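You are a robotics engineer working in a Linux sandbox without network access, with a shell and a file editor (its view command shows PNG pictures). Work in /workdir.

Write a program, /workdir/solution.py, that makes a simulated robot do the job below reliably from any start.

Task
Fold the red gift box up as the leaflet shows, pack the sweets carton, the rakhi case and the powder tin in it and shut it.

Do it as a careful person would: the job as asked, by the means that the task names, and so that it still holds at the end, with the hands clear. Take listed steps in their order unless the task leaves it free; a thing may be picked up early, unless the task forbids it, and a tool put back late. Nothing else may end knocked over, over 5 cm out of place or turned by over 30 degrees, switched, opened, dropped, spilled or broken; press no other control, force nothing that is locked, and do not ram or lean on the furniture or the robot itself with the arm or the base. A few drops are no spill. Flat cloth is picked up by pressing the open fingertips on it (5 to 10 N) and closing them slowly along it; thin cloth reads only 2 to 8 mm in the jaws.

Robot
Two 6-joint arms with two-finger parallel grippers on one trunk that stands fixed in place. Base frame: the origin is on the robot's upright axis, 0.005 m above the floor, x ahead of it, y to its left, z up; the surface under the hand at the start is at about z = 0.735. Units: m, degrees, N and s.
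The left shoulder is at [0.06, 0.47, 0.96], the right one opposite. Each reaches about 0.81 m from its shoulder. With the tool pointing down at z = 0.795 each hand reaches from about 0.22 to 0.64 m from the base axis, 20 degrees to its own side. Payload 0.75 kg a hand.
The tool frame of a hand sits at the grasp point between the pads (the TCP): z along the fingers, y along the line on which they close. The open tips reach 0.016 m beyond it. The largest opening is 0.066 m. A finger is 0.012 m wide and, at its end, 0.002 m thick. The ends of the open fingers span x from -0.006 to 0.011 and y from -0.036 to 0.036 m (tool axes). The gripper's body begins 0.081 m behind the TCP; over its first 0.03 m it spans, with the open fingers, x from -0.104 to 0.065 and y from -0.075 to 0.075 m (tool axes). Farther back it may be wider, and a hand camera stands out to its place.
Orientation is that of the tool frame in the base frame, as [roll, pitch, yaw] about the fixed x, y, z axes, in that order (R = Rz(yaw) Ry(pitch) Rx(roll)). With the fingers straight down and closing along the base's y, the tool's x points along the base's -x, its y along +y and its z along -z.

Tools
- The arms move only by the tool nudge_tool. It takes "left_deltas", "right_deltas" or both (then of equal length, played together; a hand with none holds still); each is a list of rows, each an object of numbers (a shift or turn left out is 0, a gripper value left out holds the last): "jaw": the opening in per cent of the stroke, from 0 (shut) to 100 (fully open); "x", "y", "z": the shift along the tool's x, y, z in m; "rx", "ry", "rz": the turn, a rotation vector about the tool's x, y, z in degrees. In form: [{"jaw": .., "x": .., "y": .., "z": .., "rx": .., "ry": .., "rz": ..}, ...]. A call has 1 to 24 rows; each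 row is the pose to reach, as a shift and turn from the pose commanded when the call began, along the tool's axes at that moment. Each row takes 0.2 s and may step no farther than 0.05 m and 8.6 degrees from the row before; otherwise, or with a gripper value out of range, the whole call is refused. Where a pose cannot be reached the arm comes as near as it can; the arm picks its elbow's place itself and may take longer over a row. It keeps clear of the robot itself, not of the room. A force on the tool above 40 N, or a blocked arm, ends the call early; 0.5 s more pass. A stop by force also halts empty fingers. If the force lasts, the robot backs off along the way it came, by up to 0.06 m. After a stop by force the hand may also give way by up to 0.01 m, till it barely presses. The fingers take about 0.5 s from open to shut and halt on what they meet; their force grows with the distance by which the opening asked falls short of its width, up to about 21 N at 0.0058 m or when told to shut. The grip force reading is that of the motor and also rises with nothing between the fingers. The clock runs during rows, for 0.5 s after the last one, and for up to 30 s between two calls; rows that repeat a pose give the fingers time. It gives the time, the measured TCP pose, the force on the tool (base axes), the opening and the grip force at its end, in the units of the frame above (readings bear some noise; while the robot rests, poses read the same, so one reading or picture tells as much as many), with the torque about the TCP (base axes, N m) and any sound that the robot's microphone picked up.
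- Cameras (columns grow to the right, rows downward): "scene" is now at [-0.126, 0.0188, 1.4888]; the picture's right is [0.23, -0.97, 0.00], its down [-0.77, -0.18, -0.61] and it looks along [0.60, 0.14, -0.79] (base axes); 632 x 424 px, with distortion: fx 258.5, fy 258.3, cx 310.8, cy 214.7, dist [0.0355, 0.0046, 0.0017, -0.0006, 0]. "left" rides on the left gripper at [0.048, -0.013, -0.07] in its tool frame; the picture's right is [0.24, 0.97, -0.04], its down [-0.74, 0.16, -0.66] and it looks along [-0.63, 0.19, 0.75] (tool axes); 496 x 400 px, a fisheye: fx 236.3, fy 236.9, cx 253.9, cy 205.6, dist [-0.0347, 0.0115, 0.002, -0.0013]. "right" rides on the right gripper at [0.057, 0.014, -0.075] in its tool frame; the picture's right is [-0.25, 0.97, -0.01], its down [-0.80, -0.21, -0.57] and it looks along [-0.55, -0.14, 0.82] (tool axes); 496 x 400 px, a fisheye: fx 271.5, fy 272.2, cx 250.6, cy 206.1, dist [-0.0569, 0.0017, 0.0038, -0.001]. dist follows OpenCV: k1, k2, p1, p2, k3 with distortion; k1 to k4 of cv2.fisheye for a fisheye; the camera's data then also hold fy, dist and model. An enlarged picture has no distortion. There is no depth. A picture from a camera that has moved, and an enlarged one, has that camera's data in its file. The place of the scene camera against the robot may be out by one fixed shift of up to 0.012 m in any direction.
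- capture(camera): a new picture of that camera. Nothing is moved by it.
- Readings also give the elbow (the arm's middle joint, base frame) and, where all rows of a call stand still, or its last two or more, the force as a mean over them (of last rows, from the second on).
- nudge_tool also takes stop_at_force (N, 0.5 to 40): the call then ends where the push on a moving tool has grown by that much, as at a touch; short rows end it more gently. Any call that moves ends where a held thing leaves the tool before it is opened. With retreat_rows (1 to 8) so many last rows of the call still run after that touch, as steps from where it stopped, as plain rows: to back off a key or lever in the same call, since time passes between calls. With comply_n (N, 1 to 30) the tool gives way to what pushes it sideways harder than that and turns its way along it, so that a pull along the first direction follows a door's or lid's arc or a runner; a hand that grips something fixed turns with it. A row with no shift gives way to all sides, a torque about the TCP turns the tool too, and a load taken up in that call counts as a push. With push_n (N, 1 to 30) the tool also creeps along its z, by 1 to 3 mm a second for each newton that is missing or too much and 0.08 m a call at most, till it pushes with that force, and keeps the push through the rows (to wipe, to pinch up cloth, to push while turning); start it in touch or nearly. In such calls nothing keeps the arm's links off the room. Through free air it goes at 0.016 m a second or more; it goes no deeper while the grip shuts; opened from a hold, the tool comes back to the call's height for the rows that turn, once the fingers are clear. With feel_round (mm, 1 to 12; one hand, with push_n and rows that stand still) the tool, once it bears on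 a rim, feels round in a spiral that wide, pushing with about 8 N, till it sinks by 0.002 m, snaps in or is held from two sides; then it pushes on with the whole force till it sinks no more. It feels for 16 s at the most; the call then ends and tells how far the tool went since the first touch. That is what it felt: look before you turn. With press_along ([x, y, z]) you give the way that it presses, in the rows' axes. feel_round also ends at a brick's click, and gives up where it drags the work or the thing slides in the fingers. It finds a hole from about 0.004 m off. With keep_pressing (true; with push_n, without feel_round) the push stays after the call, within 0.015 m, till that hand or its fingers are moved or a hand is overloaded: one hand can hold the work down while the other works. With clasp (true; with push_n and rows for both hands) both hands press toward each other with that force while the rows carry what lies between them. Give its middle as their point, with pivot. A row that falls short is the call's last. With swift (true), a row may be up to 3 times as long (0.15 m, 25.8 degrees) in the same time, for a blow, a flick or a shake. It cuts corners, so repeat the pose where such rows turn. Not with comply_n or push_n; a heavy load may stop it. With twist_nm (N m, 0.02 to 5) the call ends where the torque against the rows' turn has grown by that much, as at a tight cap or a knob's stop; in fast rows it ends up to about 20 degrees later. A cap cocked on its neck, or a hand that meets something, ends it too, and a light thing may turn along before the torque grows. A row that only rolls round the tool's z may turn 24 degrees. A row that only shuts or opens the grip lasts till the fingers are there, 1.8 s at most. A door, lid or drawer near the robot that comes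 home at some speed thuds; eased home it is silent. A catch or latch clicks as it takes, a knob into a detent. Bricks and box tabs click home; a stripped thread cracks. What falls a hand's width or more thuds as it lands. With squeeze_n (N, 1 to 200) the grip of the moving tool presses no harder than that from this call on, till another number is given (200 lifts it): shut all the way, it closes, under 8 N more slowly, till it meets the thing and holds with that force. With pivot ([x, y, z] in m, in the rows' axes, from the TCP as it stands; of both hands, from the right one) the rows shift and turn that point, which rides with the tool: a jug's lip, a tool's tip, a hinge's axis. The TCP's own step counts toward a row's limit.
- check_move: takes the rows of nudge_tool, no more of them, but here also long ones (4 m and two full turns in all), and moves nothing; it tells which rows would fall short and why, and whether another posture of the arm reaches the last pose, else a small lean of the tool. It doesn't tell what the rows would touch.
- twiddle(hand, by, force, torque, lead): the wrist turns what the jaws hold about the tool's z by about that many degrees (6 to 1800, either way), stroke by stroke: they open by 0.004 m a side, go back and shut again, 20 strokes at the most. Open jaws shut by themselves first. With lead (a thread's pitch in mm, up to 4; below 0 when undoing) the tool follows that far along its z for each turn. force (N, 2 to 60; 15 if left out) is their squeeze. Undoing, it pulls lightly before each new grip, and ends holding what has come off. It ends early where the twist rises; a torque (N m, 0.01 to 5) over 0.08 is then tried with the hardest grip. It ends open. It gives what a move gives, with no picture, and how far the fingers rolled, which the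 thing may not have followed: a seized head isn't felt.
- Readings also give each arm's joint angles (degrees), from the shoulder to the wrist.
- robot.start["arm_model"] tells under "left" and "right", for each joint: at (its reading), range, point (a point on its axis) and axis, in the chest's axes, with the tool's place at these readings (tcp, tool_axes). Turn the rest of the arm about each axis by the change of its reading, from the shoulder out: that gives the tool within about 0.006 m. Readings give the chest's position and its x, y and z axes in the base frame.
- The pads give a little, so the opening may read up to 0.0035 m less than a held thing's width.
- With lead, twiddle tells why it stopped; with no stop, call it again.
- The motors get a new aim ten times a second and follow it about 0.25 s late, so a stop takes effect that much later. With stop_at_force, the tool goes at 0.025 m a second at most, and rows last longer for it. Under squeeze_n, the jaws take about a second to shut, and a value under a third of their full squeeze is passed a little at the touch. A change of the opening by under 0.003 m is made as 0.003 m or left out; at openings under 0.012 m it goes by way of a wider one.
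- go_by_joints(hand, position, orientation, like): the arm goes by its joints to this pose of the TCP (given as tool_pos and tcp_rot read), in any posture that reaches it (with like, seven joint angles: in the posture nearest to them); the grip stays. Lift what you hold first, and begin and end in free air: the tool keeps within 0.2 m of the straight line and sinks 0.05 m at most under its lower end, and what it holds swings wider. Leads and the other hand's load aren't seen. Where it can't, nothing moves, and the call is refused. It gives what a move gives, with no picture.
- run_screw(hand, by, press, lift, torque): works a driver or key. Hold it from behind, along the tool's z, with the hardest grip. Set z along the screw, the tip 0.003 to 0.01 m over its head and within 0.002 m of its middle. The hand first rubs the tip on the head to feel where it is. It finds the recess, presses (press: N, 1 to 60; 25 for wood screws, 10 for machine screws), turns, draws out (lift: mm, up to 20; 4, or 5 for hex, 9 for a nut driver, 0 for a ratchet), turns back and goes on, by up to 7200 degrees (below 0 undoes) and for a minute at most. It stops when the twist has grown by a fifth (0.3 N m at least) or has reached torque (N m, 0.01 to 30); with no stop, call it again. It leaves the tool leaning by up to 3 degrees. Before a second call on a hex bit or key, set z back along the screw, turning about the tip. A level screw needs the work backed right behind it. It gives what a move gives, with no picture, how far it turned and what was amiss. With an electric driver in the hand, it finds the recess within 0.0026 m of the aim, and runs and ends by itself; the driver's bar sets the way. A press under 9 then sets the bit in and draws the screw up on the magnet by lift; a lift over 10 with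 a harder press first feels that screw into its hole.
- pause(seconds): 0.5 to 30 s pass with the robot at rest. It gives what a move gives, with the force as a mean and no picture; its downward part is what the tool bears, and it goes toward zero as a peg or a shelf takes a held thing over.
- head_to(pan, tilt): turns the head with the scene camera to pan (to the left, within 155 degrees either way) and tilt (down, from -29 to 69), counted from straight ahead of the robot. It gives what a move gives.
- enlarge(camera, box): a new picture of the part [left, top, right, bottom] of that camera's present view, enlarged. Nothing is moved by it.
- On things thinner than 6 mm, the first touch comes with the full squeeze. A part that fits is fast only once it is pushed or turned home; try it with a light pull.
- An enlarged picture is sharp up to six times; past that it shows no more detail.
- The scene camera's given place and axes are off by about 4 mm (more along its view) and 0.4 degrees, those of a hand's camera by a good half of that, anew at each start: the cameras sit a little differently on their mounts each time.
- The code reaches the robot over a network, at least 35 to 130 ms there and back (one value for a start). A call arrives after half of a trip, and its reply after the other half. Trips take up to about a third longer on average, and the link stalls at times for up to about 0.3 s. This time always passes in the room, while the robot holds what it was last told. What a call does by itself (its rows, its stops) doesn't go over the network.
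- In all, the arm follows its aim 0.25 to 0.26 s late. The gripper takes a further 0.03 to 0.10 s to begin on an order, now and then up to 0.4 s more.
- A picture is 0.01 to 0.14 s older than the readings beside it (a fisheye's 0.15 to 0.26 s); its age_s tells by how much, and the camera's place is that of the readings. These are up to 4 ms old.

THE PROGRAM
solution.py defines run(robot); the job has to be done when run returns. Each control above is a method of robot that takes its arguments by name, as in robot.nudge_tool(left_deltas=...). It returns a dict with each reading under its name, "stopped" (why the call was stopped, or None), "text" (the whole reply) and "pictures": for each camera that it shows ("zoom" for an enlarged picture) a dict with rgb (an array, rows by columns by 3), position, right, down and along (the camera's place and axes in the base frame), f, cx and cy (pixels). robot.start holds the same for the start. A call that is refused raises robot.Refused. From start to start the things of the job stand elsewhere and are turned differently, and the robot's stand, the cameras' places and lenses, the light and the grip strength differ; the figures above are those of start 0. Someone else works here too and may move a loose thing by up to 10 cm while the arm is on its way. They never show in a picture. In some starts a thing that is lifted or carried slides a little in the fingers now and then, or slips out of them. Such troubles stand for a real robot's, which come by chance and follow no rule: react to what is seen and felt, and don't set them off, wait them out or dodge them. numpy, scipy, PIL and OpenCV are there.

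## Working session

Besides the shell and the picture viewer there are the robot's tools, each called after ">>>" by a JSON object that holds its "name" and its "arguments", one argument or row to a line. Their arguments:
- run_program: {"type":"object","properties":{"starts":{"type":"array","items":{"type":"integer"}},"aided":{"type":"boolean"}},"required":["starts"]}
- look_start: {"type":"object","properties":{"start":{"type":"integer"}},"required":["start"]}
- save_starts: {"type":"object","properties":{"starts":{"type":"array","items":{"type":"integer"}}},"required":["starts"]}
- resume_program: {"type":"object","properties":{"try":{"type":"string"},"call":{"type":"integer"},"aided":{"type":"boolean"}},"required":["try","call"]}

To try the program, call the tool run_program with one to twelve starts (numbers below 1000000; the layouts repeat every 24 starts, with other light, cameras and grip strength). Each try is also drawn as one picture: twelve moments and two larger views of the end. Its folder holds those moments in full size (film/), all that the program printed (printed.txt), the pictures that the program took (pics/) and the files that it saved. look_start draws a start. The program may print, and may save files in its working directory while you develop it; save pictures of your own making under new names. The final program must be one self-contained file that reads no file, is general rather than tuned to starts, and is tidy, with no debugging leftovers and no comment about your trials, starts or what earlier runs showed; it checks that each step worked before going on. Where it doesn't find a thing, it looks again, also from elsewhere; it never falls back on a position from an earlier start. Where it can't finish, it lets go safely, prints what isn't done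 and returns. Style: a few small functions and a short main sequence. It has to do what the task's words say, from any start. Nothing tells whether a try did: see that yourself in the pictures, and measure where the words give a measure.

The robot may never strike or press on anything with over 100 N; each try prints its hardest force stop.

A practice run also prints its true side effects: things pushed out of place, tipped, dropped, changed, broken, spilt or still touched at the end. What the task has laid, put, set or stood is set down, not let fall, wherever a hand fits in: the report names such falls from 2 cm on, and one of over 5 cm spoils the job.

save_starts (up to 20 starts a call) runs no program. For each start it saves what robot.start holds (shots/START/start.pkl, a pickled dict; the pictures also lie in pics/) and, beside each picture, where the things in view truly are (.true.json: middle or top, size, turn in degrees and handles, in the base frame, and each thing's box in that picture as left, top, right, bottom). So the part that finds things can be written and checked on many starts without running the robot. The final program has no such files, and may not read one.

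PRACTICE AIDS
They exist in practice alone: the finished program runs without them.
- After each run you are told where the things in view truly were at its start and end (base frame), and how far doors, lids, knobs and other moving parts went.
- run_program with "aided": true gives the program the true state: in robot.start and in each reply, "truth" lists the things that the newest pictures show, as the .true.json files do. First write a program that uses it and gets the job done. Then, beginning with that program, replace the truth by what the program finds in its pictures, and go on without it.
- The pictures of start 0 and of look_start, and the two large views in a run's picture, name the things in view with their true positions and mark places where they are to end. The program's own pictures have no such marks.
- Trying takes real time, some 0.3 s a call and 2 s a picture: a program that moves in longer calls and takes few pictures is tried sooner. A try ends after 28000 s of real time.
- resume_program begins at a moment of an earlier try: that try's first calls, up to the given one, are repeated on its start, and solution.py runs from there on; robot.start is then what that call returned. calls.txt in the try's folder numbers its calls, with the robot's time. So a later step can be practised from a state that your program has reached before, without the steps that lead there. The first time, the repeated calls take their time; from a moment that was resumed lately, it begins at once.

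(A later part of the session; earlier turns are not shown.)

```bash
cd /workdir && cat src/a_geom.py src/b_vision.py
```

```text
"""Fold the red gift box, pack three gifts in it and shut it.

Lengths are in millimetres and angles in degrees, except where the robot is called.
Box frame: origin on the table under the middle of the box's floor, y toward the front wall, z up.
A hand's pose is that of the point between its fingertips.
"""
from collections import namedtuple
from contextlib import suppress
from functools import partial
from itertools import product

import cv2
import numpy as np
from numpy.linalg import inv, norm
from scipy.optimize import minimize
from scipy.spatial.transform import Rotation

# ---------------------------------------------------------------- geometry

X, Y, Z = np.eye(3)
DOWN = np.diag([-1.0, 1.0, -1.0])


def rot(vector):
    return cv2.Rodrigues(np.radians(np.asarray(vector, float)))[0]


def rotvec(R):
    return Rotation.from_matrix(R[:3, :3]).as_rotvec(degrees=True)


def pose(p=(0, 0, 0), R=np.eye(3)):
    T = np.eye(4)
    T[:3, :3], T[:3, 3] = R, p
    return T


def offset(six):
    return pose(six[:3], rot(six[3:]))


def about(point, vector):
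    R = rot(vector)
    return pose(point - R @ point, R)


def apply(T, points):
    return np.asarray(points, float) @ T[:3, :3].T + T[:3, 3]


def unit(v):
    return v / (norm(v, axis=-1, keepdims=True) + 1e-12)


def blend(A, B, t):
    return pose(A[:3, 3] + t * (B - A)[:3, 3], A[:3, :3] @ rot(t * rotvec(A[:3, :3].T @ B[:3, :3])))


def wrap(angle, period=360):
    return (angle + period / 2) % period - period / 2


class Block:
    """A cuboid that stands on its frame's origin."""

    def __init__(self, frame, size):
        self.frame, self.size = frame, np.array(size, float)

    def footprint(self):
        return apply(self.frame, list(product((-0.5, 0.5), (-0.5, 0.5), [0])) * self.size)

    def distance(self, points, axes=3):
        """Signed distance from points; with two axes, that from its footprint."""
        gaps = (abs((points - self.frame[:3, 3]) @ self.frame[:3, :3] - Z * self.size / 2) - self.size / 2)[..., :axes]
        return norm(np.maximum(gaps, 0), axis=-1) + np.minimum(gaps.max(-1), 0)


# ---------------------------------------------------------------- the arms

HANDS = ("left", "right")
SHOULDER = {"left": np.array([60.0, 470, 960]), "right": np.array([60.0, -470, 960])}
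UPPER_ARM, FOREARM, ELBOW_BEND = 305.9, 300.0, 11.23
WRIST_TO_TIP, TCP_TO_TIP = np.array([2.6, 0, 215.7]), np.array([2.6, 0, 16.0])


def chain(hand, q):
    """Fingertip pose, elbow, wrist and joint axes at the joint angles q."""
    waist = rot(Z * q[0])
    elbow = SHOULDER[hand] + UPPER_ARM * waist @ rot(Y * (q[1] + ELBOW_BEND))[:, 2]
    forearm = waist @ rot(Y * (q[1] + q[2])) @ rot(Z * q[3])
    wrist = elbow + FOREARM * forearm[:, 2]
    R = forearm @ rot(Y * q[4]) @ rot(Z * q[5])
    axes = np.array([Z, waist[:, 1], waist[:, 1], forearm[:, 2], forearm[:, 1], R[:, 2]])
    return pose(wrist + R @ WRIST_TO_TIP, R), elbow, wrist, axes


def joints(hand, T):
    """Joint angles for a fingertip pose, elbow up and wrist bent down; the arm stretches toward one too far off."""
    d = T[:3, 3] - T[:3, :3] @ WRIST_TO_TIP - SHOULDER[hand]
    reach = min(norm(d), UPPER_ARM + FOREARM - 0.01)
    waist, slope = np.degrees([np.arctan2(d[1], d[0]), np.arccos(d[2] / norm(d))])
    upper, fore = (np.degrees(np.arccos((a * a + reach * reach - b * b) / (2 * a * reach)))
                   for a, b in ((UPPER_ARM, FOREARM), (FOREARM, UPPER_ARM)))
    M = (rot(Z * waist) @ rot(Y * (slope + fore))).T @ T[:3, :3]
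    wrist = np.degrees([np.arctan2(M[1, 2], M[0, 2]), np.arccos(min(M[2, 2], 1)), np.arctan2(M[2, 1], -M[2, 0])])
    return np.array([waist, slope - upper - ELBOW_BEND, upper + fore + ELBOW_BEND, *wrist])


def sag_and_friction(hand, q, push=(0, 0, 0)):
    """How far each joint gives under the arm's weight and the fingertips' push, and how far it trails its command."""
    T, elbow, wrist, axes = chain(hand, q)
    gripper = 0.1 * T[:3, 2] + 0.007 * T[:3, 0]
    forearm = gripper + 1.75e-3 * (wrist - elbow)
    arm = forearm + 3.04e-3 * (elbow - SHOULDER[hand])
    load = (np.cross(Z, [arm, arm, forearm, gripper, gripper, gripper]) * axes).sum(1)
    torque = np.cross(axes, T[:3, 3] - np.array([SHOULDER[hand]] * 2 + [elbow] + [wrist] * 3)) @ push / 1000
    sag = load * [0, 1.02, 0.98, 4.18, 1.58, 0] - torque * [0.25, 0.19, 0.2, 0.45, 0.45, 1.0]
    return sag, [0.12, 0.19, 0.42, 0.12, 0.17, 0.13] + abs(sag) * [0, 0.59, 0, 0.39, 0, 0]


def hand_balls():
    """Balls (x, y, z, radius, side of the jaw) that fill a shut hand, in the axes of its fingertips."""
    finger = [(0, 0.7 * r, -2.7 * r, r) for r in (2, 3, 4.5)]
    finger += [(s * x, y, z, r) for s in (-1, 1) for x, y, z, r in
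               ((4, 1, -3, 1.7), (5, 2, -8, 2.7), (6, 4, -15, 4), (7, 6, -23, 5.5), (9, 8.5, -33, 7.5),
                (11, 12, -46, 10), (16, 14.5, -61, 12), (16, 16, -77, 13))]
    balls = [(x, side * y, z, r, side) for side in (-1, 1) for x, y, z, r in finger]
    balls += [(0, y, -108, 26, 0) for y in (-58, -30, 0, 30, 58)]
    balls += [(0, 0, z, 38, 0) for z in (-145, -180, -215)]
    return np.array(balls + [(50, 0, -95, 25, 0), (-85, 0, -137, 34, 0), (-50, 0, -143, 22, 0)], float)


HAND_BALLS = hand_balls()


def arm_balls(hand, q, opening):
    """Centres and radii of balls that fill an arm."""
    T, elbow, wrist, _ = chain(hand, q)
    links = np.r_[np.linspace(wrist, elbow, 9)[1:], np.linspace(elbow, SHOULDER[hand], 7)[1:], [SHOULDER[hand] - 90 * Z]]
    return (np.r_[apply(T, HAND_BALLS[:, :3] + HAND_BALLS[:, 4:] * Y * opening / 2), links],
            np.r_[HAND_BALLS[:, 3], [36] * 5, [55] * 3, [45] * 6, 100])


# ---------------------------------------------------------------- the box

CARD = 1.5


def box_panels():
    """name: (parent, outline in the flat blank); an outline's first edge is the crease to its parent."""
    def strip(y0, y1, w0, w1):
        return [(-w0, y0), (w0, y0), (w1, y1), (-w1, y1)]

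    panels = {"floor": (None, strip(-74.5, 74.5, 91, 91)),
              "front": ("floor", strip(74.5, 126.5, 91, 91)),
              "rim": ("front", strip(126.5, 131.4, 88.6, 88.6)),
              "inner": ("rim", strip(131.4, 182.3, 88.6, 85.9)),
              "back": ("floor", strip(-74.5, -126.5, 91, 91)),
              "lid": ("back", strip(-126.5, -269, 87.3, 87.3)),
              "flap": ("lid", strip(-269, -313.3, 83.2, 71.5))}
    for side, s in (("far", 1), ("near", -1)):
        for name, parent, outline in (
                ("side", "floor", [(91, -72.3), (91, 72.3), (142.9, 72.3), (142.9, -72.3)]),
                ("front ear", side + " side", [(92.5, 72.3), (141.5, 72.3), (141.5, 112), (131.4, 132.2), (92.5, 132.2)]),
                ("back ear", side + " side", [(92.5, -72.3), (141.5, -72.3), (141.5, -109.2), (131.6, -129.1), (92.5, -129.1)]),
                ("wing", "lid", [(87.3, -264), (87.3, -129.5), (97, -133), (106.4, -139.4), (120.6, -157.5), (132.4, -181),
                                 (132.4, -246.5)])):
            panels[f"{side} {name}"] = (parent, [(s * x, y) for x, y in outline])
    return {name: (parent, anticlockwise(np.c_[outline, [CARD / 2] * len(outline)]))
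            for name, (parent, outline) in panels.items()}


def anticlockwise(corners):
    turning = np.cross(corners[1] - corners[0], corners[2] - corners[1])[2]
    return corners if turning > 0 else np.roll(corners[::-1], 2, axis=0)


PANELS = box_panels()
CREASES = list(PANELS)[1:]


def panel_frames(box, angles):
    """For each panel, the motion that takes it from the flat blank to its place."""
    frames = {"floor": box}
    for name in CREASES:
        parent, corners = PANELS[name]
        frames[name] = frames[parent] @ about(corners[0], unit(corners[1] - corners[0]) * angles.get(name, 0))
    return frames


def edge_points(step=4.0):
    """Points along all panels' edges: place, direction and number of the panel."""
    rows = [(*(a + unit(b - a) * t), *unit(b - a), k)
            for k, (_, corners) in enumerate(PANELS.values())
            for a, b in zip(corners, np.roll(corners, -1, axis=0)) for t in np.arange(3, norm(b - a) - 2, step)]
    rows = np.array(rows)
    return rows[:, :3], rows[:, 3:6], rows[:, 6].astype(int)


EDGE_AT, EDGE_ALONG, EDGE_PANEL = edge_points()


def cast(frames, origin, rays):
    """Distance to the first panel along each ray and that panel's number (-1 for none)."""
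    depth, hit = np.full(len(rays), np.inf), np.full(len(rays), -1)
    for k, (name, (_, corners)) in enumerate(PANELS.items()):
        back = inv(frames[name])
        o, d = apply(back, origin), rays @ back[:3, :3].T
        t = (CARD / 2 - o[2]) / (d[:, 2] + 1e-12)
        inward = np.cross(Z, unit(np.roll(corners, -1, axis=0) - corners))
        inside = ((o + t[:, None] * d) @ inward.T > (corners * inward).sum(1) - 0.8).all(1)
        first = inside & (t > 0) & (t < depth)
        depth[first], hit[first] = t[first], k
    return depth, hit


# ---------------------------------------------------------------- seeing

DECK_EDGE, DECK_TOP = 186.0, 833.0
SEEN = 0.5


class View:
    """A picture with its camera and the arms' readings."""

    def __init__(self, camera, picture, q, openings):
        self.camera, self.data, self.q, self.openings = camera, picture, dict(q), dict(openings)
        self.rgb = cv2.GaussianBlur(picture["rgb"].astype(np.float32), (0, 0), 0.7)
        self.red = np.clip(0.55 * np.percentile(redness(self.rgb), 98), 0.2, 0.3)
        u, _, vt = np.linalg.svd(np.array([picture["right"], picture["down"], picture["along"]]).T)
        self.mount = pose(1000 * np.array(picture["position"]), u @ vt)
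        if camera in HANDS:
            self.mount = inv(chain(camera, q[camera])[0]) @ self.mount

    def pixels(self, points):
        """Where points, given in the camera's axes, show."""
        x, y, z = np.moveaxis(points, -1, 0)
        model, k = self.data.get("model"), self.data.get("dist")
        if model == "fisheye":
            r = np.hypot(x, y) + 1e-9
            t = np.minimum(np.arctan2(r, z), 1.6)
            s = t * (1 + k[0] * t ** 2 + k[1] * t ** 4 + k[2] * t ** 6 + k[3] * t ** 8) / r
            a, b = x * s, y * s
        else:
            a, b = x / np.maximum(z, 1e-3), y / np.maximum(z, 1e-3)
            if model:
                r = a * a + b * b
                s = 1 + k[0] * r + k[1] * r * r + k[4] * r ** 3
                a, b = a * s + 2 * k[2] * a * b + k[3] * (r + 2 * a * a), b * s + k[2] * (r + 2 * b * b) + 2 * k[3] * a * b
        return np.stack([self.data["f"] * a + self.data["cx"], self.data.get("fy", self.data["f"]) * b + self.data["cy"]], -1)

    def colours(self, pixels):
        return cv2.remap(self.rgb, pixels.astype(np.float32), None, cv2.INTER_LINEAR)


def redness(rgb):
    return (rgb[..., 0] - rgb[..., 1]) / (rgb[..., 0] + rgb[..., 1] + 10)


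STATE = ["x", "y", "z", "pitch", "roll", "yaw"] + CREASES
BOX, FOLDS = slice(0, 6), slice(6, 20)
ERRORS = {"scene": slice(20, 26), "left": slice(26, 44), "right": slice(44, 62)}


def box_pose(x):
    """The box may be pitched up on its front edge or rolled up on its far edge."""
    return pose(x[:3], rot(Z * x[5])) @ about(75 * Y, -X * x[3]) @ about(91 * X, Y * x[4])


def true_tip(x, hand, q):
    errors = x[ERRORS[hand]]
    return arm_base(x, hand) @ chain(hand, q + errors[12:])[0]


def arm_base(x, hand):
    return pose(SHOULDER[hand]) @ offset(x[ERRORS[hand]][6:12]) @ pose(-SHOULDER[hand])


def camera_pose(x, view):
    T = view.mount @ offset(x[ERRORS[view.camera]][:6])
    return true_tip(x, view.camera, view.q[view.camera]) @ T if view.camera in HANDS else T


def colours_at(x, view, points):
    return view.colours(view.pixels(apply(inv(camera_pose(x, view)), points)))


def grid(xs, ys, z=0.0):
    return np.stack(np.broadcast_arrays(np.asarray(xs, float)[:, None], ys, z), -1)


def edges_in_space(x):
    frames = panel_frames(box_pose(x), dict(zip(CREASES, x[FOLDS])))
    T = np.array(list(frames.values()))[EDGE_PANEL]
    return np.einsum("nij,nj->ni", T[:, :3, :3], EDGE_AT) + T[:, :3, 3], T[:, :3, :3], frames


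def unhidden(x, view, points):
    """Which points the robot itself doesn't hide from a camera."""
    camera = camera_pose(x, view)
    eye = camera[:3, 3]
    rays, depth = unit(points - eye), norm(points - eye, axis=1)
    free = rays @ camera[:3, 2] > 0.55
    for hand in HANDS:
        centres, radii = arm_balls(hand, joints(hand, true_tip(x, hand, view.q[hand])), view.openings[hand])
        along, distance = rays @ (centres - eye).T, norm(centres - eye, axis=1)
        radii = radii + 1 + 0.012 * distance
        free &= ~((distance ** 2 - along ** 2 < radii ** 2) & (along > 0) & (along < depth[:, None]) & (distance > 1.3 * radii)).any(1)
    if view.camera == "scene":
        free &= eye[0] + rays[:, 0] * (DECK_TOP - eye[2]) / rays[:, 2] > DECK_EDGE + 8
    return free


def edge_motion(x, view, free):
    """Pixels of all edge points and how they move with the free parts of the state."""
    points, back = edges_in_space(x)[0], inv(camera_pose(x, view))
    pixels = view.pixels(apply(back, points))
    J = np.zeros((len(points), 2, len(x)))
    for i in np.r_[BOX, FOLDS, ERRORS[view.camera]]:
        if free[i]:
            moved = x + 0.01 * (np.arange(len(x)) == i)
            seen = apply(back, edges_in_space(moved)[0]) if i < FOLDS.stop else apply(inv(camera_pose(moved, view)), points)
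            J[:, :, i] = (view.pixels(seen) - pixels) / 0.01
    return J


def visible_edges(x, view):
    """Edge points that should show: number, pixel, outward normal, and whether no card lies behind them."""
    points, axes, frames = edges_in_space(x)
    camera = camera_pose(x, view)
    eye, back = camera[:3, 3], inv(camera)
    rays, depth = unit(points - eye), norm(points - eye, axis=1)
    along, face = np.einsum("nij,nj->ni", axes, EDGE_ALONG), axes[:, :, 2]
    out = unit(np.cross(along, rays)) * np.sign((rays * face).sum(1))[:, None]
    aside = out * (1.2 + 2.5 * depth / view.data["f"])[:, None]
    behind_depth, behind = cast(frames, eye, unit(points + aside - eye))
    faces = np.array([T[:3, 2] for T in frames.values()])
    distinct = (behind < 0) | (abs((faces[behind] * face).sum(1)) < 0.85) & (behind_depth > depth - 15)
    index = np.flatnonzero(distinct & (cast(frames, eye, rays)[0] > depth - 4) & unhidden(x, view, points))
    points = (points + face * CARD / 2 * np.sign((out * face).sum(1))[:, None])[index]
    pixels = view.pixels(apply(back, points))
    normal = unit(view.pixels(apply(back, points + 0.1 * along[index])) - pixels)[:, ::-1] * [1, -1]
    normal *= np.sign(((view.pixels(apply(back, points + 0.1 * out[index])) - pixels) * normal).sum(1))[:, None]
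    inside = ((pixels > 3) & (pixels < np.array(view.rgb.shape[1::-1]) - 4)).all(1)
    return index[inside], pixels[inside], normal[inside], behind[index][inside] < 0


def edge_strength(view, pixels, normal, outline, reach):
    """How much each place along the normals looks like an edge of the card; 1 is just enough."""
    steps = np.arange(-reach - 3, reach + 3.01, 0.5)
    rgb = view.colours(pixels[:, None] + normal[:, None] * steps[:, None])
    red, light = redness(rgb), np.log(rgb.sum(2) + 30)
    against_table = (red[:, 4:-8] - red[:, 8:-4]) / 0.05
    against_card = abs(light[:, 4:-8] - light[:, 8:-4]) / 0.06 * (red[:, 12:] > view.red)
    strength = np.where(outline[:, None], against_table, against_card)
    return steps[6:-6], strength * (red[:, 3:-9] > view.red) * (rgb[:, 12:].max(2) > 25)


def find_edges(x, view, reach):
    """Edge points found within reach pixels of their expected place: number, normal and distance."""
    index, pixels, normal, outline = visible_edges(x, view)
    if not len(index):
        return index, normal, np.zeros(0), index
    steps, strength = edge_strength(view, pixels, normal, outline, reach)
    peak = (strength[:, 1:-1] >= strength[:, :-2]) & (strength[:, 1:-1] >= strength[:, 2:]) & (strength[:, 1:-1] > 1)
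    k = (peak * np.minimum(strength, 3 + 0.1 * strength)[:, 1:-1] / (1 + (steps[1:-1] / reach) ** 2)).argmax(1) + 1
    a, b, c = (strength[np.arange(len(k)), k + i] for i in (-1, 0, 1))
    found = peak.any(1)
    return index[found], normal[found], (steps[k] + 0.25 * (a - c) / np.minimum(a - 2 * b + c, -1e-6))[found], index


def evidence(x, views):
    """How well the views bear a state out: edges that show count for it, edges that are missing against it."""
    return sum(len(found) - 0.45 * len(expected) for found, _, _, expected in (find_edges(x, view, 4) for view in views))


def locate(x, view, turns, reach):
    """The state with the box moved and turned to where its silhouette best covers red."""
    eye, half, cell = camera_pose(x, view)[:3, 3], 380, 4
    steps = np.arange(-half - reach, half + reach, cell)
    red = np.clip(redness(colours_at(x, view, x[:3] + grid(steps, steps))), 0.1, 0.4)
    matches = []
    for turn in turns:
        mask = np.zeros((2 * half // cell,) * 2, np.float32)
        for name, T in panel_frames(box_pose(x) @ pose(R=rot(Z * turn)), dict(zip(CREASES, x[FOLDS]))).items():
            rays = apply(T, PANELS[name][1]) - eye
            shadow = eye + rays * (x[2] - eye[2]) / rays[:, 2:] - x[:3]
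            cv2.fillConvexPoly(mask, np.round((shadow[:, 1::-1] + half) / cell).astype(np.int32), 1)
        band = cv2.dilate(mask, np.ones((11, 11))) - mask
        _, score, _, (j, i) = cv2.minMaxLoc(cv2.matchTemplate(red, mask / mask.sum() - band / band.sum(), cv2.TM_CCORR))
        matches.append((score, i * cell - reach, j * cell - reach, turn))
    moved = x.copy()
    moved[[0, 1, 5]] += max(matches)[1:]
    return moved


class Belief:
    """Mean and covariance of the box's pose, its creases' angles and the errors of the cameras and the arms."""

    def __init__(self):
        arm = [2, 2, 2, 0.25, 0.25, 0.25, 3, 3, 3, 0.4, 0.4, 0.4, 0.5, 0.6, 0.6, 3, 2.5, 3]
        self.x = np.r_[450, 0, 735, np.zeros(59)]
        self.cov = np.diag(np.square([30, 30, 10, 0.01, 0.01, 5] + [0.01] * 14 + [7, 7, 8, 0.4, 0.4, 0.4] + arm + arm))

    @property
    def box(self):
        return pose(self.x[:3], rot(Z * self.x[5]))

    @property
    def frames(self):
        return panel_frames(box_pose(self.x), self.angles)

    @property
    def angles(self):
        return dict(zip(CREASES, self.x[FOLDS]))

    def expect(self, name, angle, spread):
        i = STATE.index(name)
        self.x[i], self.cov[i], self.cov[:, i] = angle, 0, 0
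        self.cov[i, i] = spread ** 2

    def loosen(self, shift, turn, hands=()):
        self.cov[[0, 1, 5], [0, 1, 5]] += np.square([shift, shift, turn])
        for hand in hands:
            i = np.r_[ERRORS[hand]][6:]
            self.cov[i, i] += np.square([0.3] * 3 + [0.02] * 3 + [0.05, 0.05, 0.05, 0.15, 0.15, 0.15])

    def fit(self, views, reaches, start=None):
        """The state that best explains the views, its covariance, and the share of expected edges that were found."""
        x = (self.x if start is None else start).copy()
        prior, free = inv(self.cov), np.diag(self.cov) > 0.011 ** 2
        motions = [edge_motion(x, view, free) for view in views]
        for reach in reaches:
            found = [find_edges(x, view, reach) for view in views]
            J = np.concatenate([np.einsum("nk,nkp->np", f[1], motion[f[0]]) for f, motion in zip(found, motions)])
            miss, step = np.concatenate([f[2] for f in found]), np.zeros(len(x))
            for scale in np.maximum(0.5, reach * np.array([0.6, 0.4, 0.25, 0.15, 0.15])):
                weight = 1 / (1 + ((miss - J @ step) / scale) ** 2) ** 2 / (3 * scale) ** 2
                information = prior + J.T @ (J * weight[:, None])
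                step = np.linalg.solve(information, prior @ (self.x - x) + J.T @ (weight * miss))
            x += step
            if abs(step).max() > 3:
                motions = [edge_motion(x, view, free) for view in views]
        return x, inv(information), (abs(miss - J @ step) < 1.2).sum() / (sum(len(f[3]) for f in found) + 5)

    def update(self, views, doubts=()):
        """Take in new views, trying every angle for the creases in doubt; returns the share of edges found."""
        start = self.fit(views[:1], (30, 15, 8, 4))[0]
        x, cov, share = self.fit(views, (24, 16, 10, 5, 3, 2), start)
        for name in doubts:
            i = STATE.index(name)
            best = max((np.r_[x[:i], angle, x[i + 1:]] for angle in [x[i], *range(-3, 130, 3)]), key=lambda y: evidence(y, views))
            if abs(best[i] - x[i]) > 4 and evidence(best, views) > evidence(x, views) + 3:
                self.expect(name, best[i], 3)
                x, cov, share = self.fit(views, (8, 5, 3, 2), best)
        if share > SEEN:
            self.x, self.cov = x, cov
        return share
```

```bash
cd /workdir && cat src/c_motion.py src/d_survey.py
```

```text
# ---------------------------------------------------------------- moving

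class Failed(Exception):
    """A step did not work."""


def require(condition, complaint):
    if not condition:
        raise Failed(complaint)


DECK = Block(pose([DECK_EDGE - 500, 0, 0]), [1000, 3000, DECK_TOP])
PLENTY = 25
FLIPS = np.eye(4), pose(R=rot(180 * Z))


def attitude(azimuth, lean, roll=0):
    """Fingers pointing down, leaning so that they point toward an azimuth, rolled about their length."""
    return rot(Z * azimuth) @ rot(-Y * lean) @ rot(Z * roll) @ DOWN


def raised(T, height):
    return pose(Z * height) @ T


def bearing(v):
    return np.degrees(np.arctan2(v[1], v[0]))


def shortfall(margins):
    return (np.maximum(PLENTY - np.asarray(margins), 0) ** 3).sum()


PARK = {"left": pose([250, 560, 1020], attitude(20, 0)), "right": pose([250, -600, 1020], attitude(-20, 0))}


class Rig:
    """The robot, with its arms' sag, friction and calibration errors made up for, and what it knows of the table."""

    def __init__(self, robot):
        self.robot, self.reply, self.belief = robot, robot.start, Belief()
        self.wide, self.table, self.blocks, self.heard = None, None, {}, ""
        self.command, self.aim, self.heading, self.push, self.bias = {}, {}, {}, {}, {}
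        for hand in HANDS:
            self.restart(hand, self.reading(hand))

    def restart(self, hand, command):
        self.command[hand], self.aim[hand] = command, self.q(hand)
        self.heading[hand], self.push[hand], self.bias[hand] = np.zeros(6), np.zeros(3), np.zeros(6)

    def reading(self, hand):
        R = Rotation.from_euler("xyz", self.reply[hand + "_tcp_rot"], degrees=True).as_matrix()
        return pose(1000 * np.array(self.reply[hand + "_tool_pos"]), R) @ pose(TCP_TO_TIP)

    def q(self, hand):
        return joints(hand, self.reading(hand))

    def tip(self, hand):
        return true_tip(self.belief.x, hand, self.q(hand))

    def aimed(self, hand):
        return true_tip(self.belief.x, hand, self.aim[hand])

    def opening(self, hand):
        return 1000 * self.reply[hand + "_grip_width"]

    def solve(self, hand, T):
        return joints(hand, inv(arm_base(self.belief.x, hand)) @ T) - self.belief.x[ERRORS[hand]][12:]

    def view(self, camera, window=None):
        reply = self.robot.enlarge(camera=camera, box=window) if window else self.robot.capture(camera=camera)
        picture = reply["pictures"]["zoom" if window else camera]
        return View(camera, picture, {h: self.q(h) for h in HANDS}, {h: self.opening(h) for h in HANDS})

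    def close_up(self, point, half):
        """An enlarged picture from the head around a point."""
        u, v = self.wide.pixels(apply(inv(camera_pose(self.belief.x, self.wide)), point))
        height, width = self.wide.rgb.shape[:2]
        u, v = int(np.clip(u, 1.5 * half, width - 1.5 * half)), int(np.clip(v, half, height - half))
        return self.view("scene", [u - 3 * half // 2, v - half, u + 3 * half // 2, v + half])

    def overview(self):
        return self.close_up(apply(self.belief.box, (0, -55, 25)), 64)

    def look(self, *hands, doubts=(), shift=4):
        """Update the belief from the head and some hands, searching for the box if need be; returns how far it has moved."""
        belief, before = self.belief, self.belief.box
        views = [self.overview()] + [self.view(hand) for hand in hands]
        belief.loosen(shift, shift / 2, hands)
        if belief.update(views, doubts) <= SEEN:
            belief.x = locate(belief.x, self.view("scene"), range(-45, 46, 3), 160)
            belief.loosen(10, 4)
            require(belief.update([self.overview()] + views[1:], doubts) > SEEN, "the box doesn't look as it should")
        return norm(apply(belief.box, PANELS["floor"][1]) - apply(before, PANELS["floor"][1]), axis=1).max()

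    def other_arm(self, hand, poses=()):
        """Balls that fill the arm which is not this hand's, where it is and at some poses to come."""
        other = HANDS[hand == "left"]
        balls = [arm_balls(other, joints(other, T), self.opening(other)) for T in [self.aimed(other), *poses]]
        return [np.concatenate(part) for part in zip(*balls)]

    def margins(self, hand, T, opening=66, other=None):
        """The margins that a pose leaves to the joints' ends, the deck, the table, the things on it and the other arm."""
        q = joints(hand, T)
        centres, radii = (part[:-7] for part in arm_balls(hand, q, opening))
        bulky = radii > 20
        margins = [(q[2] - 32) * 1.5, (68 - q[1]) * 5, (170 - q[2]) * 3, min(q[4] - 14, 122 - q[4]) * 2, 166 - abs(q[[3, 5]]).max(),
                   3 * (605 - norm(apply(T, -WRIST_TO_TIP) - SHOULDER[hand])), (centres[:, 2] - radii)[bulky].min() - self.belief.x[2] - 5,
                   (DECK.distance(centres) - radii).min()]
        margins += [(block.distance(centres[bulky]) - radii[bulky]).min() for block in self.blocks.values()]
        if other:
            margins.append((norm(centres[:, None] - other[0], axis=2) - radii[:, None] - other[1]).min() - 8)
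        return margins

    def cramp(self, hand, poses, opening=66, other=None):
        return shortfall(np.min([self.margins(hand, T, opening, other) for T in poses], axis=0))

    def on_table(self, points):
        """How far points lie, at the least, inside the ground that is known to be table."""
        return min(cv2.pointPolygonTest(self.table, (float(x), float(y)), True) for x, y, _ in points)

    def wait(self, seconds):
        self.reply = self.robot.pause(seconds=seconds)

    def command_for(self, hand, q, push, heading):
        """The pose to command so that the joints, coming with a heading, rest at q while the fingertips push."""
        sag, friction = sag_and_friction(hand, q, push)
        return chain(hand, q - sag + friction * heading + self.bias[hand])[0]

    def stages(self, hand, path, step, jaws):
        """A path, with an opening at each pose, cut into short steps; the hand stays the way round that it is."""
        stages = [(self.aimed(hand), self.opening(hand))]
        for T, jaw in zip(path, jaws):
            start, opening = stages[-1]
            T = max((T @ flip for flip in FLIPS), key=lambda P: np.vdot(start[:3, :3], P[:3, :3]))
            n = max(norm((T - start)[:3, 3]) / step, norm(rotvec(inv(start) @ T)) / min(7, 1.2 * step),
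                    abs(self.solve(hand, T) - self.solve(hand, start)).max() / 10)
            stages += [(blend(start, T, t), opening + t * (jaw - opening)) for t in np.linspace(0, 1, int(n - 1e-6) + 2)[1:]]
        return stages[1:]

    def rows(self, hand, path, step, jaw=None, push=(0, 0, 0)):
        """The commands that take the fingertips along a path and then push with a force.

        jaw is the opening to take at once, or a list of openings to pass through, one for each pose."""
        stages = [(T, opening if np.ndim(jaw) else jaw, self.push[hand] if norm(push) else push)
                  for T, opening in self.stages(hand, path, step, jaw if np.ndim(jaw) else [0] * len(path))]
        commands = [(self.command[hand], None)]
        for T, opening, force in stages + [(*stages[-1][:2], push)] * (not np.allclose(stages[-1][2], push)):
            before, q = (self.aim[hand], self.push[hand]), self.solve(hand, T)
            strain = sag_and_friction(hand, q, before[1])[0] - sag_and_friction(hand, q, force)[0]
            heading = np.clip(self.heading[hand] + (q - before[0] + strain) / 0.06, -1, 1)
            if step < 10 and norm((self.command_for(hand, *before, heading) - commands[-1][0])[:3, 3]) > 4:
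                commands.append((self.command_for(hand, *before, heading), None))
            commands.append((self.command_for(hand, q, force, heading), opening))
            self.aim[hand], self.push[hand], self.heading[hand] = q, np.array(force, float), heading
        rows = []
        for (A, _), (B, opening) in zip(commands, commands[1:]):
            n = int(max(norm((B - A)[:3, 3]) / 46, norm(rotvec(inv(A) @ B)) / 8.3)) + 1
            rows += [(blend(A, B, (i + 1) / n), opening) for i in range(n)]
        return rows

    def send(self, hand, rows, **options):
        while rows:
            shifts = [inv(self.command[hand] @ pose(-TCP_TO_TIP)) @ T @ pose(-TCP_TO_TIP) for T, _ in rows[:24]]
            n = np.argmax([norm(rotvec(D)) > 100 for D in shifts] + [True])
            self.reply = self.robot.nudge_tool(**{hand + "_deltas": [delta(D, jaw) for D, (_, jaw) in zip(shifts[:n], rows)]}, **options)
            self.command[hand], rows = rows[n - 1][0], rows[n:]
            self.heard += "".join(line for line in self.reply["text"].splitlines() if "heard" in line)
            if self.reply["stopped"] or "out of reach" in self.reply["text"]:
                self.restart(hand, self.command_for(hand, self.q(hand), np.zeros(3), 0))
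                raise Failed(self.reply["stopped"] or f"the {hand} arm fell short")

    def move(self, hand, *path, step=25.0, jaw=None, squeeze=25, push=(0, 0, 0), rest=0):
        rows = self.rows(hand, path, step, jaw, push)
        self.send(hand, rows + rows[-1:] * rest, **({} if jaw is None else {"squeeze_n": squeeze}))

    def grip(self, hand, opening, squeeze=25):
        """Open or shut the jaws where they are; returns the opening."""
        self.send(hand, [(self.command[hand], opening)] * 3, squeeze_n=squeeze)
        return self.opening(hand)

    def clear_height(self):
        """Above this height the fingertips pass over the box and the gifts."""
        return max(edges_in_space(self.belief.x)[0][:, 2].max() + 35, self.belief.x[2] + 75)

    def across(self, hand, start, end, step=1000):
        """Poses along a straight line, turning the way that the joints allow."""
        first, last = joints(hand, start), joints(hand, end)
        n = int(max(abs(last - first).max() / 30, norm((end - start)[:3, 3]) / step))
        return [pose((start + t * (end - start))[:3, 3], chain(hand, first + t * (last - first))[0][:3, :3])
                for t in np.linspace(0, 1, n + 2)]

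    def travel(self, hand, T, **options):
        """Go up, across and down to a pose."""
        start, end = (raised(P, max(0, self.clear_height() - P[2, 3])) for P in (self.aimed(hand), T))
        self.move(hand, *self.across(hand, start, end), T, step=40, **options)

    def settle(self, hand, within=0.7):
        """In free air, correct the command until the fingertips are where they should be."""
        goal = self.aimed(hand)
        for _ in range(3):
            if norm((self.tip(hand) - goal)[:3, 3]) < within:
                break
            friction = sag_and_friction(hand, self.q(hand))[1]
            lead = self.aim[hand] - self.q(hand) + friction * self.heading[hand]
            self.heading[hand] = np.clip(lead / friction, -1, 1)
            self.bias[hand] += lead - friction * self.heading[hand]
            self.aim[hand] = self.q(hand)
            self.move(hand, goal, step=9)

    def withdraw(self, hand, distance=50):
        self.move(hand, self.aimed(hand) @ pose(-distance * Z), rest=1)

    def park(self, hand):
        if norm((self.aimed(hand) - PARK[hand])[:3, 3]) > 60:
            self.travel(hand, PARK[hand])

    def home(self, hand):
        """Go by the joints to the parking place, which also makes the commanded pose known."""
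        T = PARK[hand]
        self.reply = self.robot.go_by_joints(hand=hand, position=(apply(T, -TCP_TO_TIP) / 1000).tolist(),
                                             orientation=Rotation.from_matrix(T[:3, :3]).as_euler("xyz", degrees=True).tolist(),
                                             like=np.insert(joints(hand, T), 2, 0).tolist())
        self.restart(hand, T)


def delta(D, jaw):
    row = dict(zip(("x", "y", "z", "rx", "ry", "rz"), map(float, [*D[:3, 3] / 1000, *rotvec(D)])))
    return row if jaw is None else row | {"jaw": float(np.clip(jaw / 0.66, 0, 100))}



# ---------------------------------------------------------------- getting to know the table

LOOKOUTS = {"right": [((0, -60, 150), 0, 0, -45), ((20, 30, 90), 0, 0, -125), ((0, -30, 70), 80, 30, -165), ((20, -150, 80), 0, 0, -20),
                      ((0, -200, 110), 60, 45, -80), ((-30, -30, 70), -90, 30, 150), ((0, 20, 70), 0, 0, 125), ((0, -60, 60), 0, 25, 0)],
            "left": [((-20, 140, 150), 0, 15, 40), ((0, 80, 90), 0, 25, 0), ((-50, 100, 90), -45, 45, 40), ((-30, 120, 100), 0, 15, 110),
                     ((-30, 100, 90), 50, 35, 10), ((-30, 120, 100), 0, 15, -100), ((-50, 100, 100), -20, 45, -80)]}


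def find_blank(rig):
    """Park the arms and find the flat blank and the leaflet from the head."""
    for hand in HANDS:
        rig.home(hand)
    for pan in (-5, -30, 20):
        rig.reply, rig.belief = rig.robot.head_to(pan=pan, tilt=54), Belief()
        rig.wide = rig.view("scene")
        rig.belief.x = locate(rig.belief.x, rig.wide, range(-180, 180, 4), 500)
        if rig.belief.update([rig.overview()]) > SEEN and (leaflet := find_leaflet(rig.belief.x, rig.wide)):
            rig.blocks = {"leaflet": leaflet}
            return
    raise Failed("the flat box and its leaflet aren't in sight")


def lookout(rig, hand, point, turn, lean, roll):
    """A pose over the blank, drawn toward the arm's own ground as far as need be."""
    point = apply(rig.belief.box, point)
    inward = unit((SHOULDER[hand] - point) * [1, 1, 0])
    poses = [pose(point + inward * nearer + X * aside, attitude(bearing(-inward) + turn, lean, roll * share))
             for nearer, aside, share in product(range(0, 200, 30), (0, 40, -40), (1, 0.8))]
    return min(poses, key=lambda T: rig.cramp(hand, [T]) + 30 * norm(T[:3, 3] - point))


def calibrate(rig, hand):
    """Learn an arm's errors from its camera's pictures of the box."""
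    belief, views = rig.belief, []
    x = belief.x
    for place in LOOKOUTS[hand]:
        rig.travel(hand, lookout(rig, hand, *place), jaw=66, rest=2)
        views.append(rig.view(hand))
        x, cov, share = belief.fit(views, (40, 30, 20, 10, 5, 3, 2)[min(len(views), 3) - 1:], x)
    rig.park(hand)
    _, _, miss, expected = find_edges(belief.x, rig.overview(), 3)
    require((abs(miss) < 1).sum() > SEEN * len(expected), "the box was moved")
    require(share > SEEN, f"the {hand} hand's camera doesn't see the box")
    belief.x, belief.cov = x, cov


def ground(rig, point, name):
    """The point under another at which a gift would stand: on the table, the board or another gift."""
    tops = [block.frame[2, 3] + block.size[2] for other, block in rig.blocks.items()
            if other not in (name, "leaflet") and block.distance(point, 2) < 0]
    return np.array([*point[:2], max(tops, default=rig.belief.x[2])])


def sight(rig, name, view, point, reach):
    """Search a view for a gift around a point and note its place; returns whether it is there."""
    block = spot(rig.belief.x, view, GIFTS[name], point, reach)
    foot = ground(rig, block.frame[:3, 3], name) if "board" in rig.blocks else point
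    if abs(foot[2] - point[2]) > 2:
        block = spot(rig.belief.x, view, GIFTS[name], foot, 30)
    block, share = refine(rig.belief.x, view, GIFTS[name], block)
    if share > GIFTS[name].enough:
        rig.blocks[name] = block
    return share > GIFTS[name].enough


def find_gift(rig, name):
    """Find a gift from the head: where it was, else where it seems to be, else all over the table."""
    def places():
        if name in rig.blocks:
            yield rig.blocks[name].frame[:3, 3]
        for hand in HANDS:
            rig.park(hand)
        middle = np.array([450, 0, rig.belief.x[2] + BOARD.height])
        yield spot(rig.belief.x, rig.view("scene"), GIFTS[name], middle, 450).frame[:3, 3]
        for point in middle + grid((-100, 120), (120, -120, 360, -360)).reshape(-1, 3):
            yield spot(rig.belief.x, rig.close_up(point, 60), GIFTS[name], point, 130).frame[:3, 3]

    require(any(sight(rig, name, rig.close_up(point, 36), point, 40) for point in places()), f"the {name} isn't in sight")
    return rig.blocks[name]


def survey(rig):
    """Find the box, calibrate the right arm on it, and find the other things; between them all there is table."""
    find_blank(rig)
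    calibrate(rig, "right")
    x = rig.belief.x
    middle = np.mean([find_gift(rig, name).frame[:3, 3] for name in GIFTS], axis=0) - Z * BOARD.height
    view = rig.close_up(middle, 64)
    board, share = refine(x, view, BOARD, spot(x, view, BOARD, middle, 90))
    require(share > BOARD.enough, "the board under the gifts isn't in sight")
    rig.blocks |= {"board": board, "leaflet": find_leaflet(x, rig.wide) or rig.blocks["leaflet"]}
    points = np.r_[edges_in_space(x)[0], board.footprint(), rig.blocks["leaflet"].footprint()]
    rig.table = cv2.convexHull(np.float32(points[:, :2]))
```

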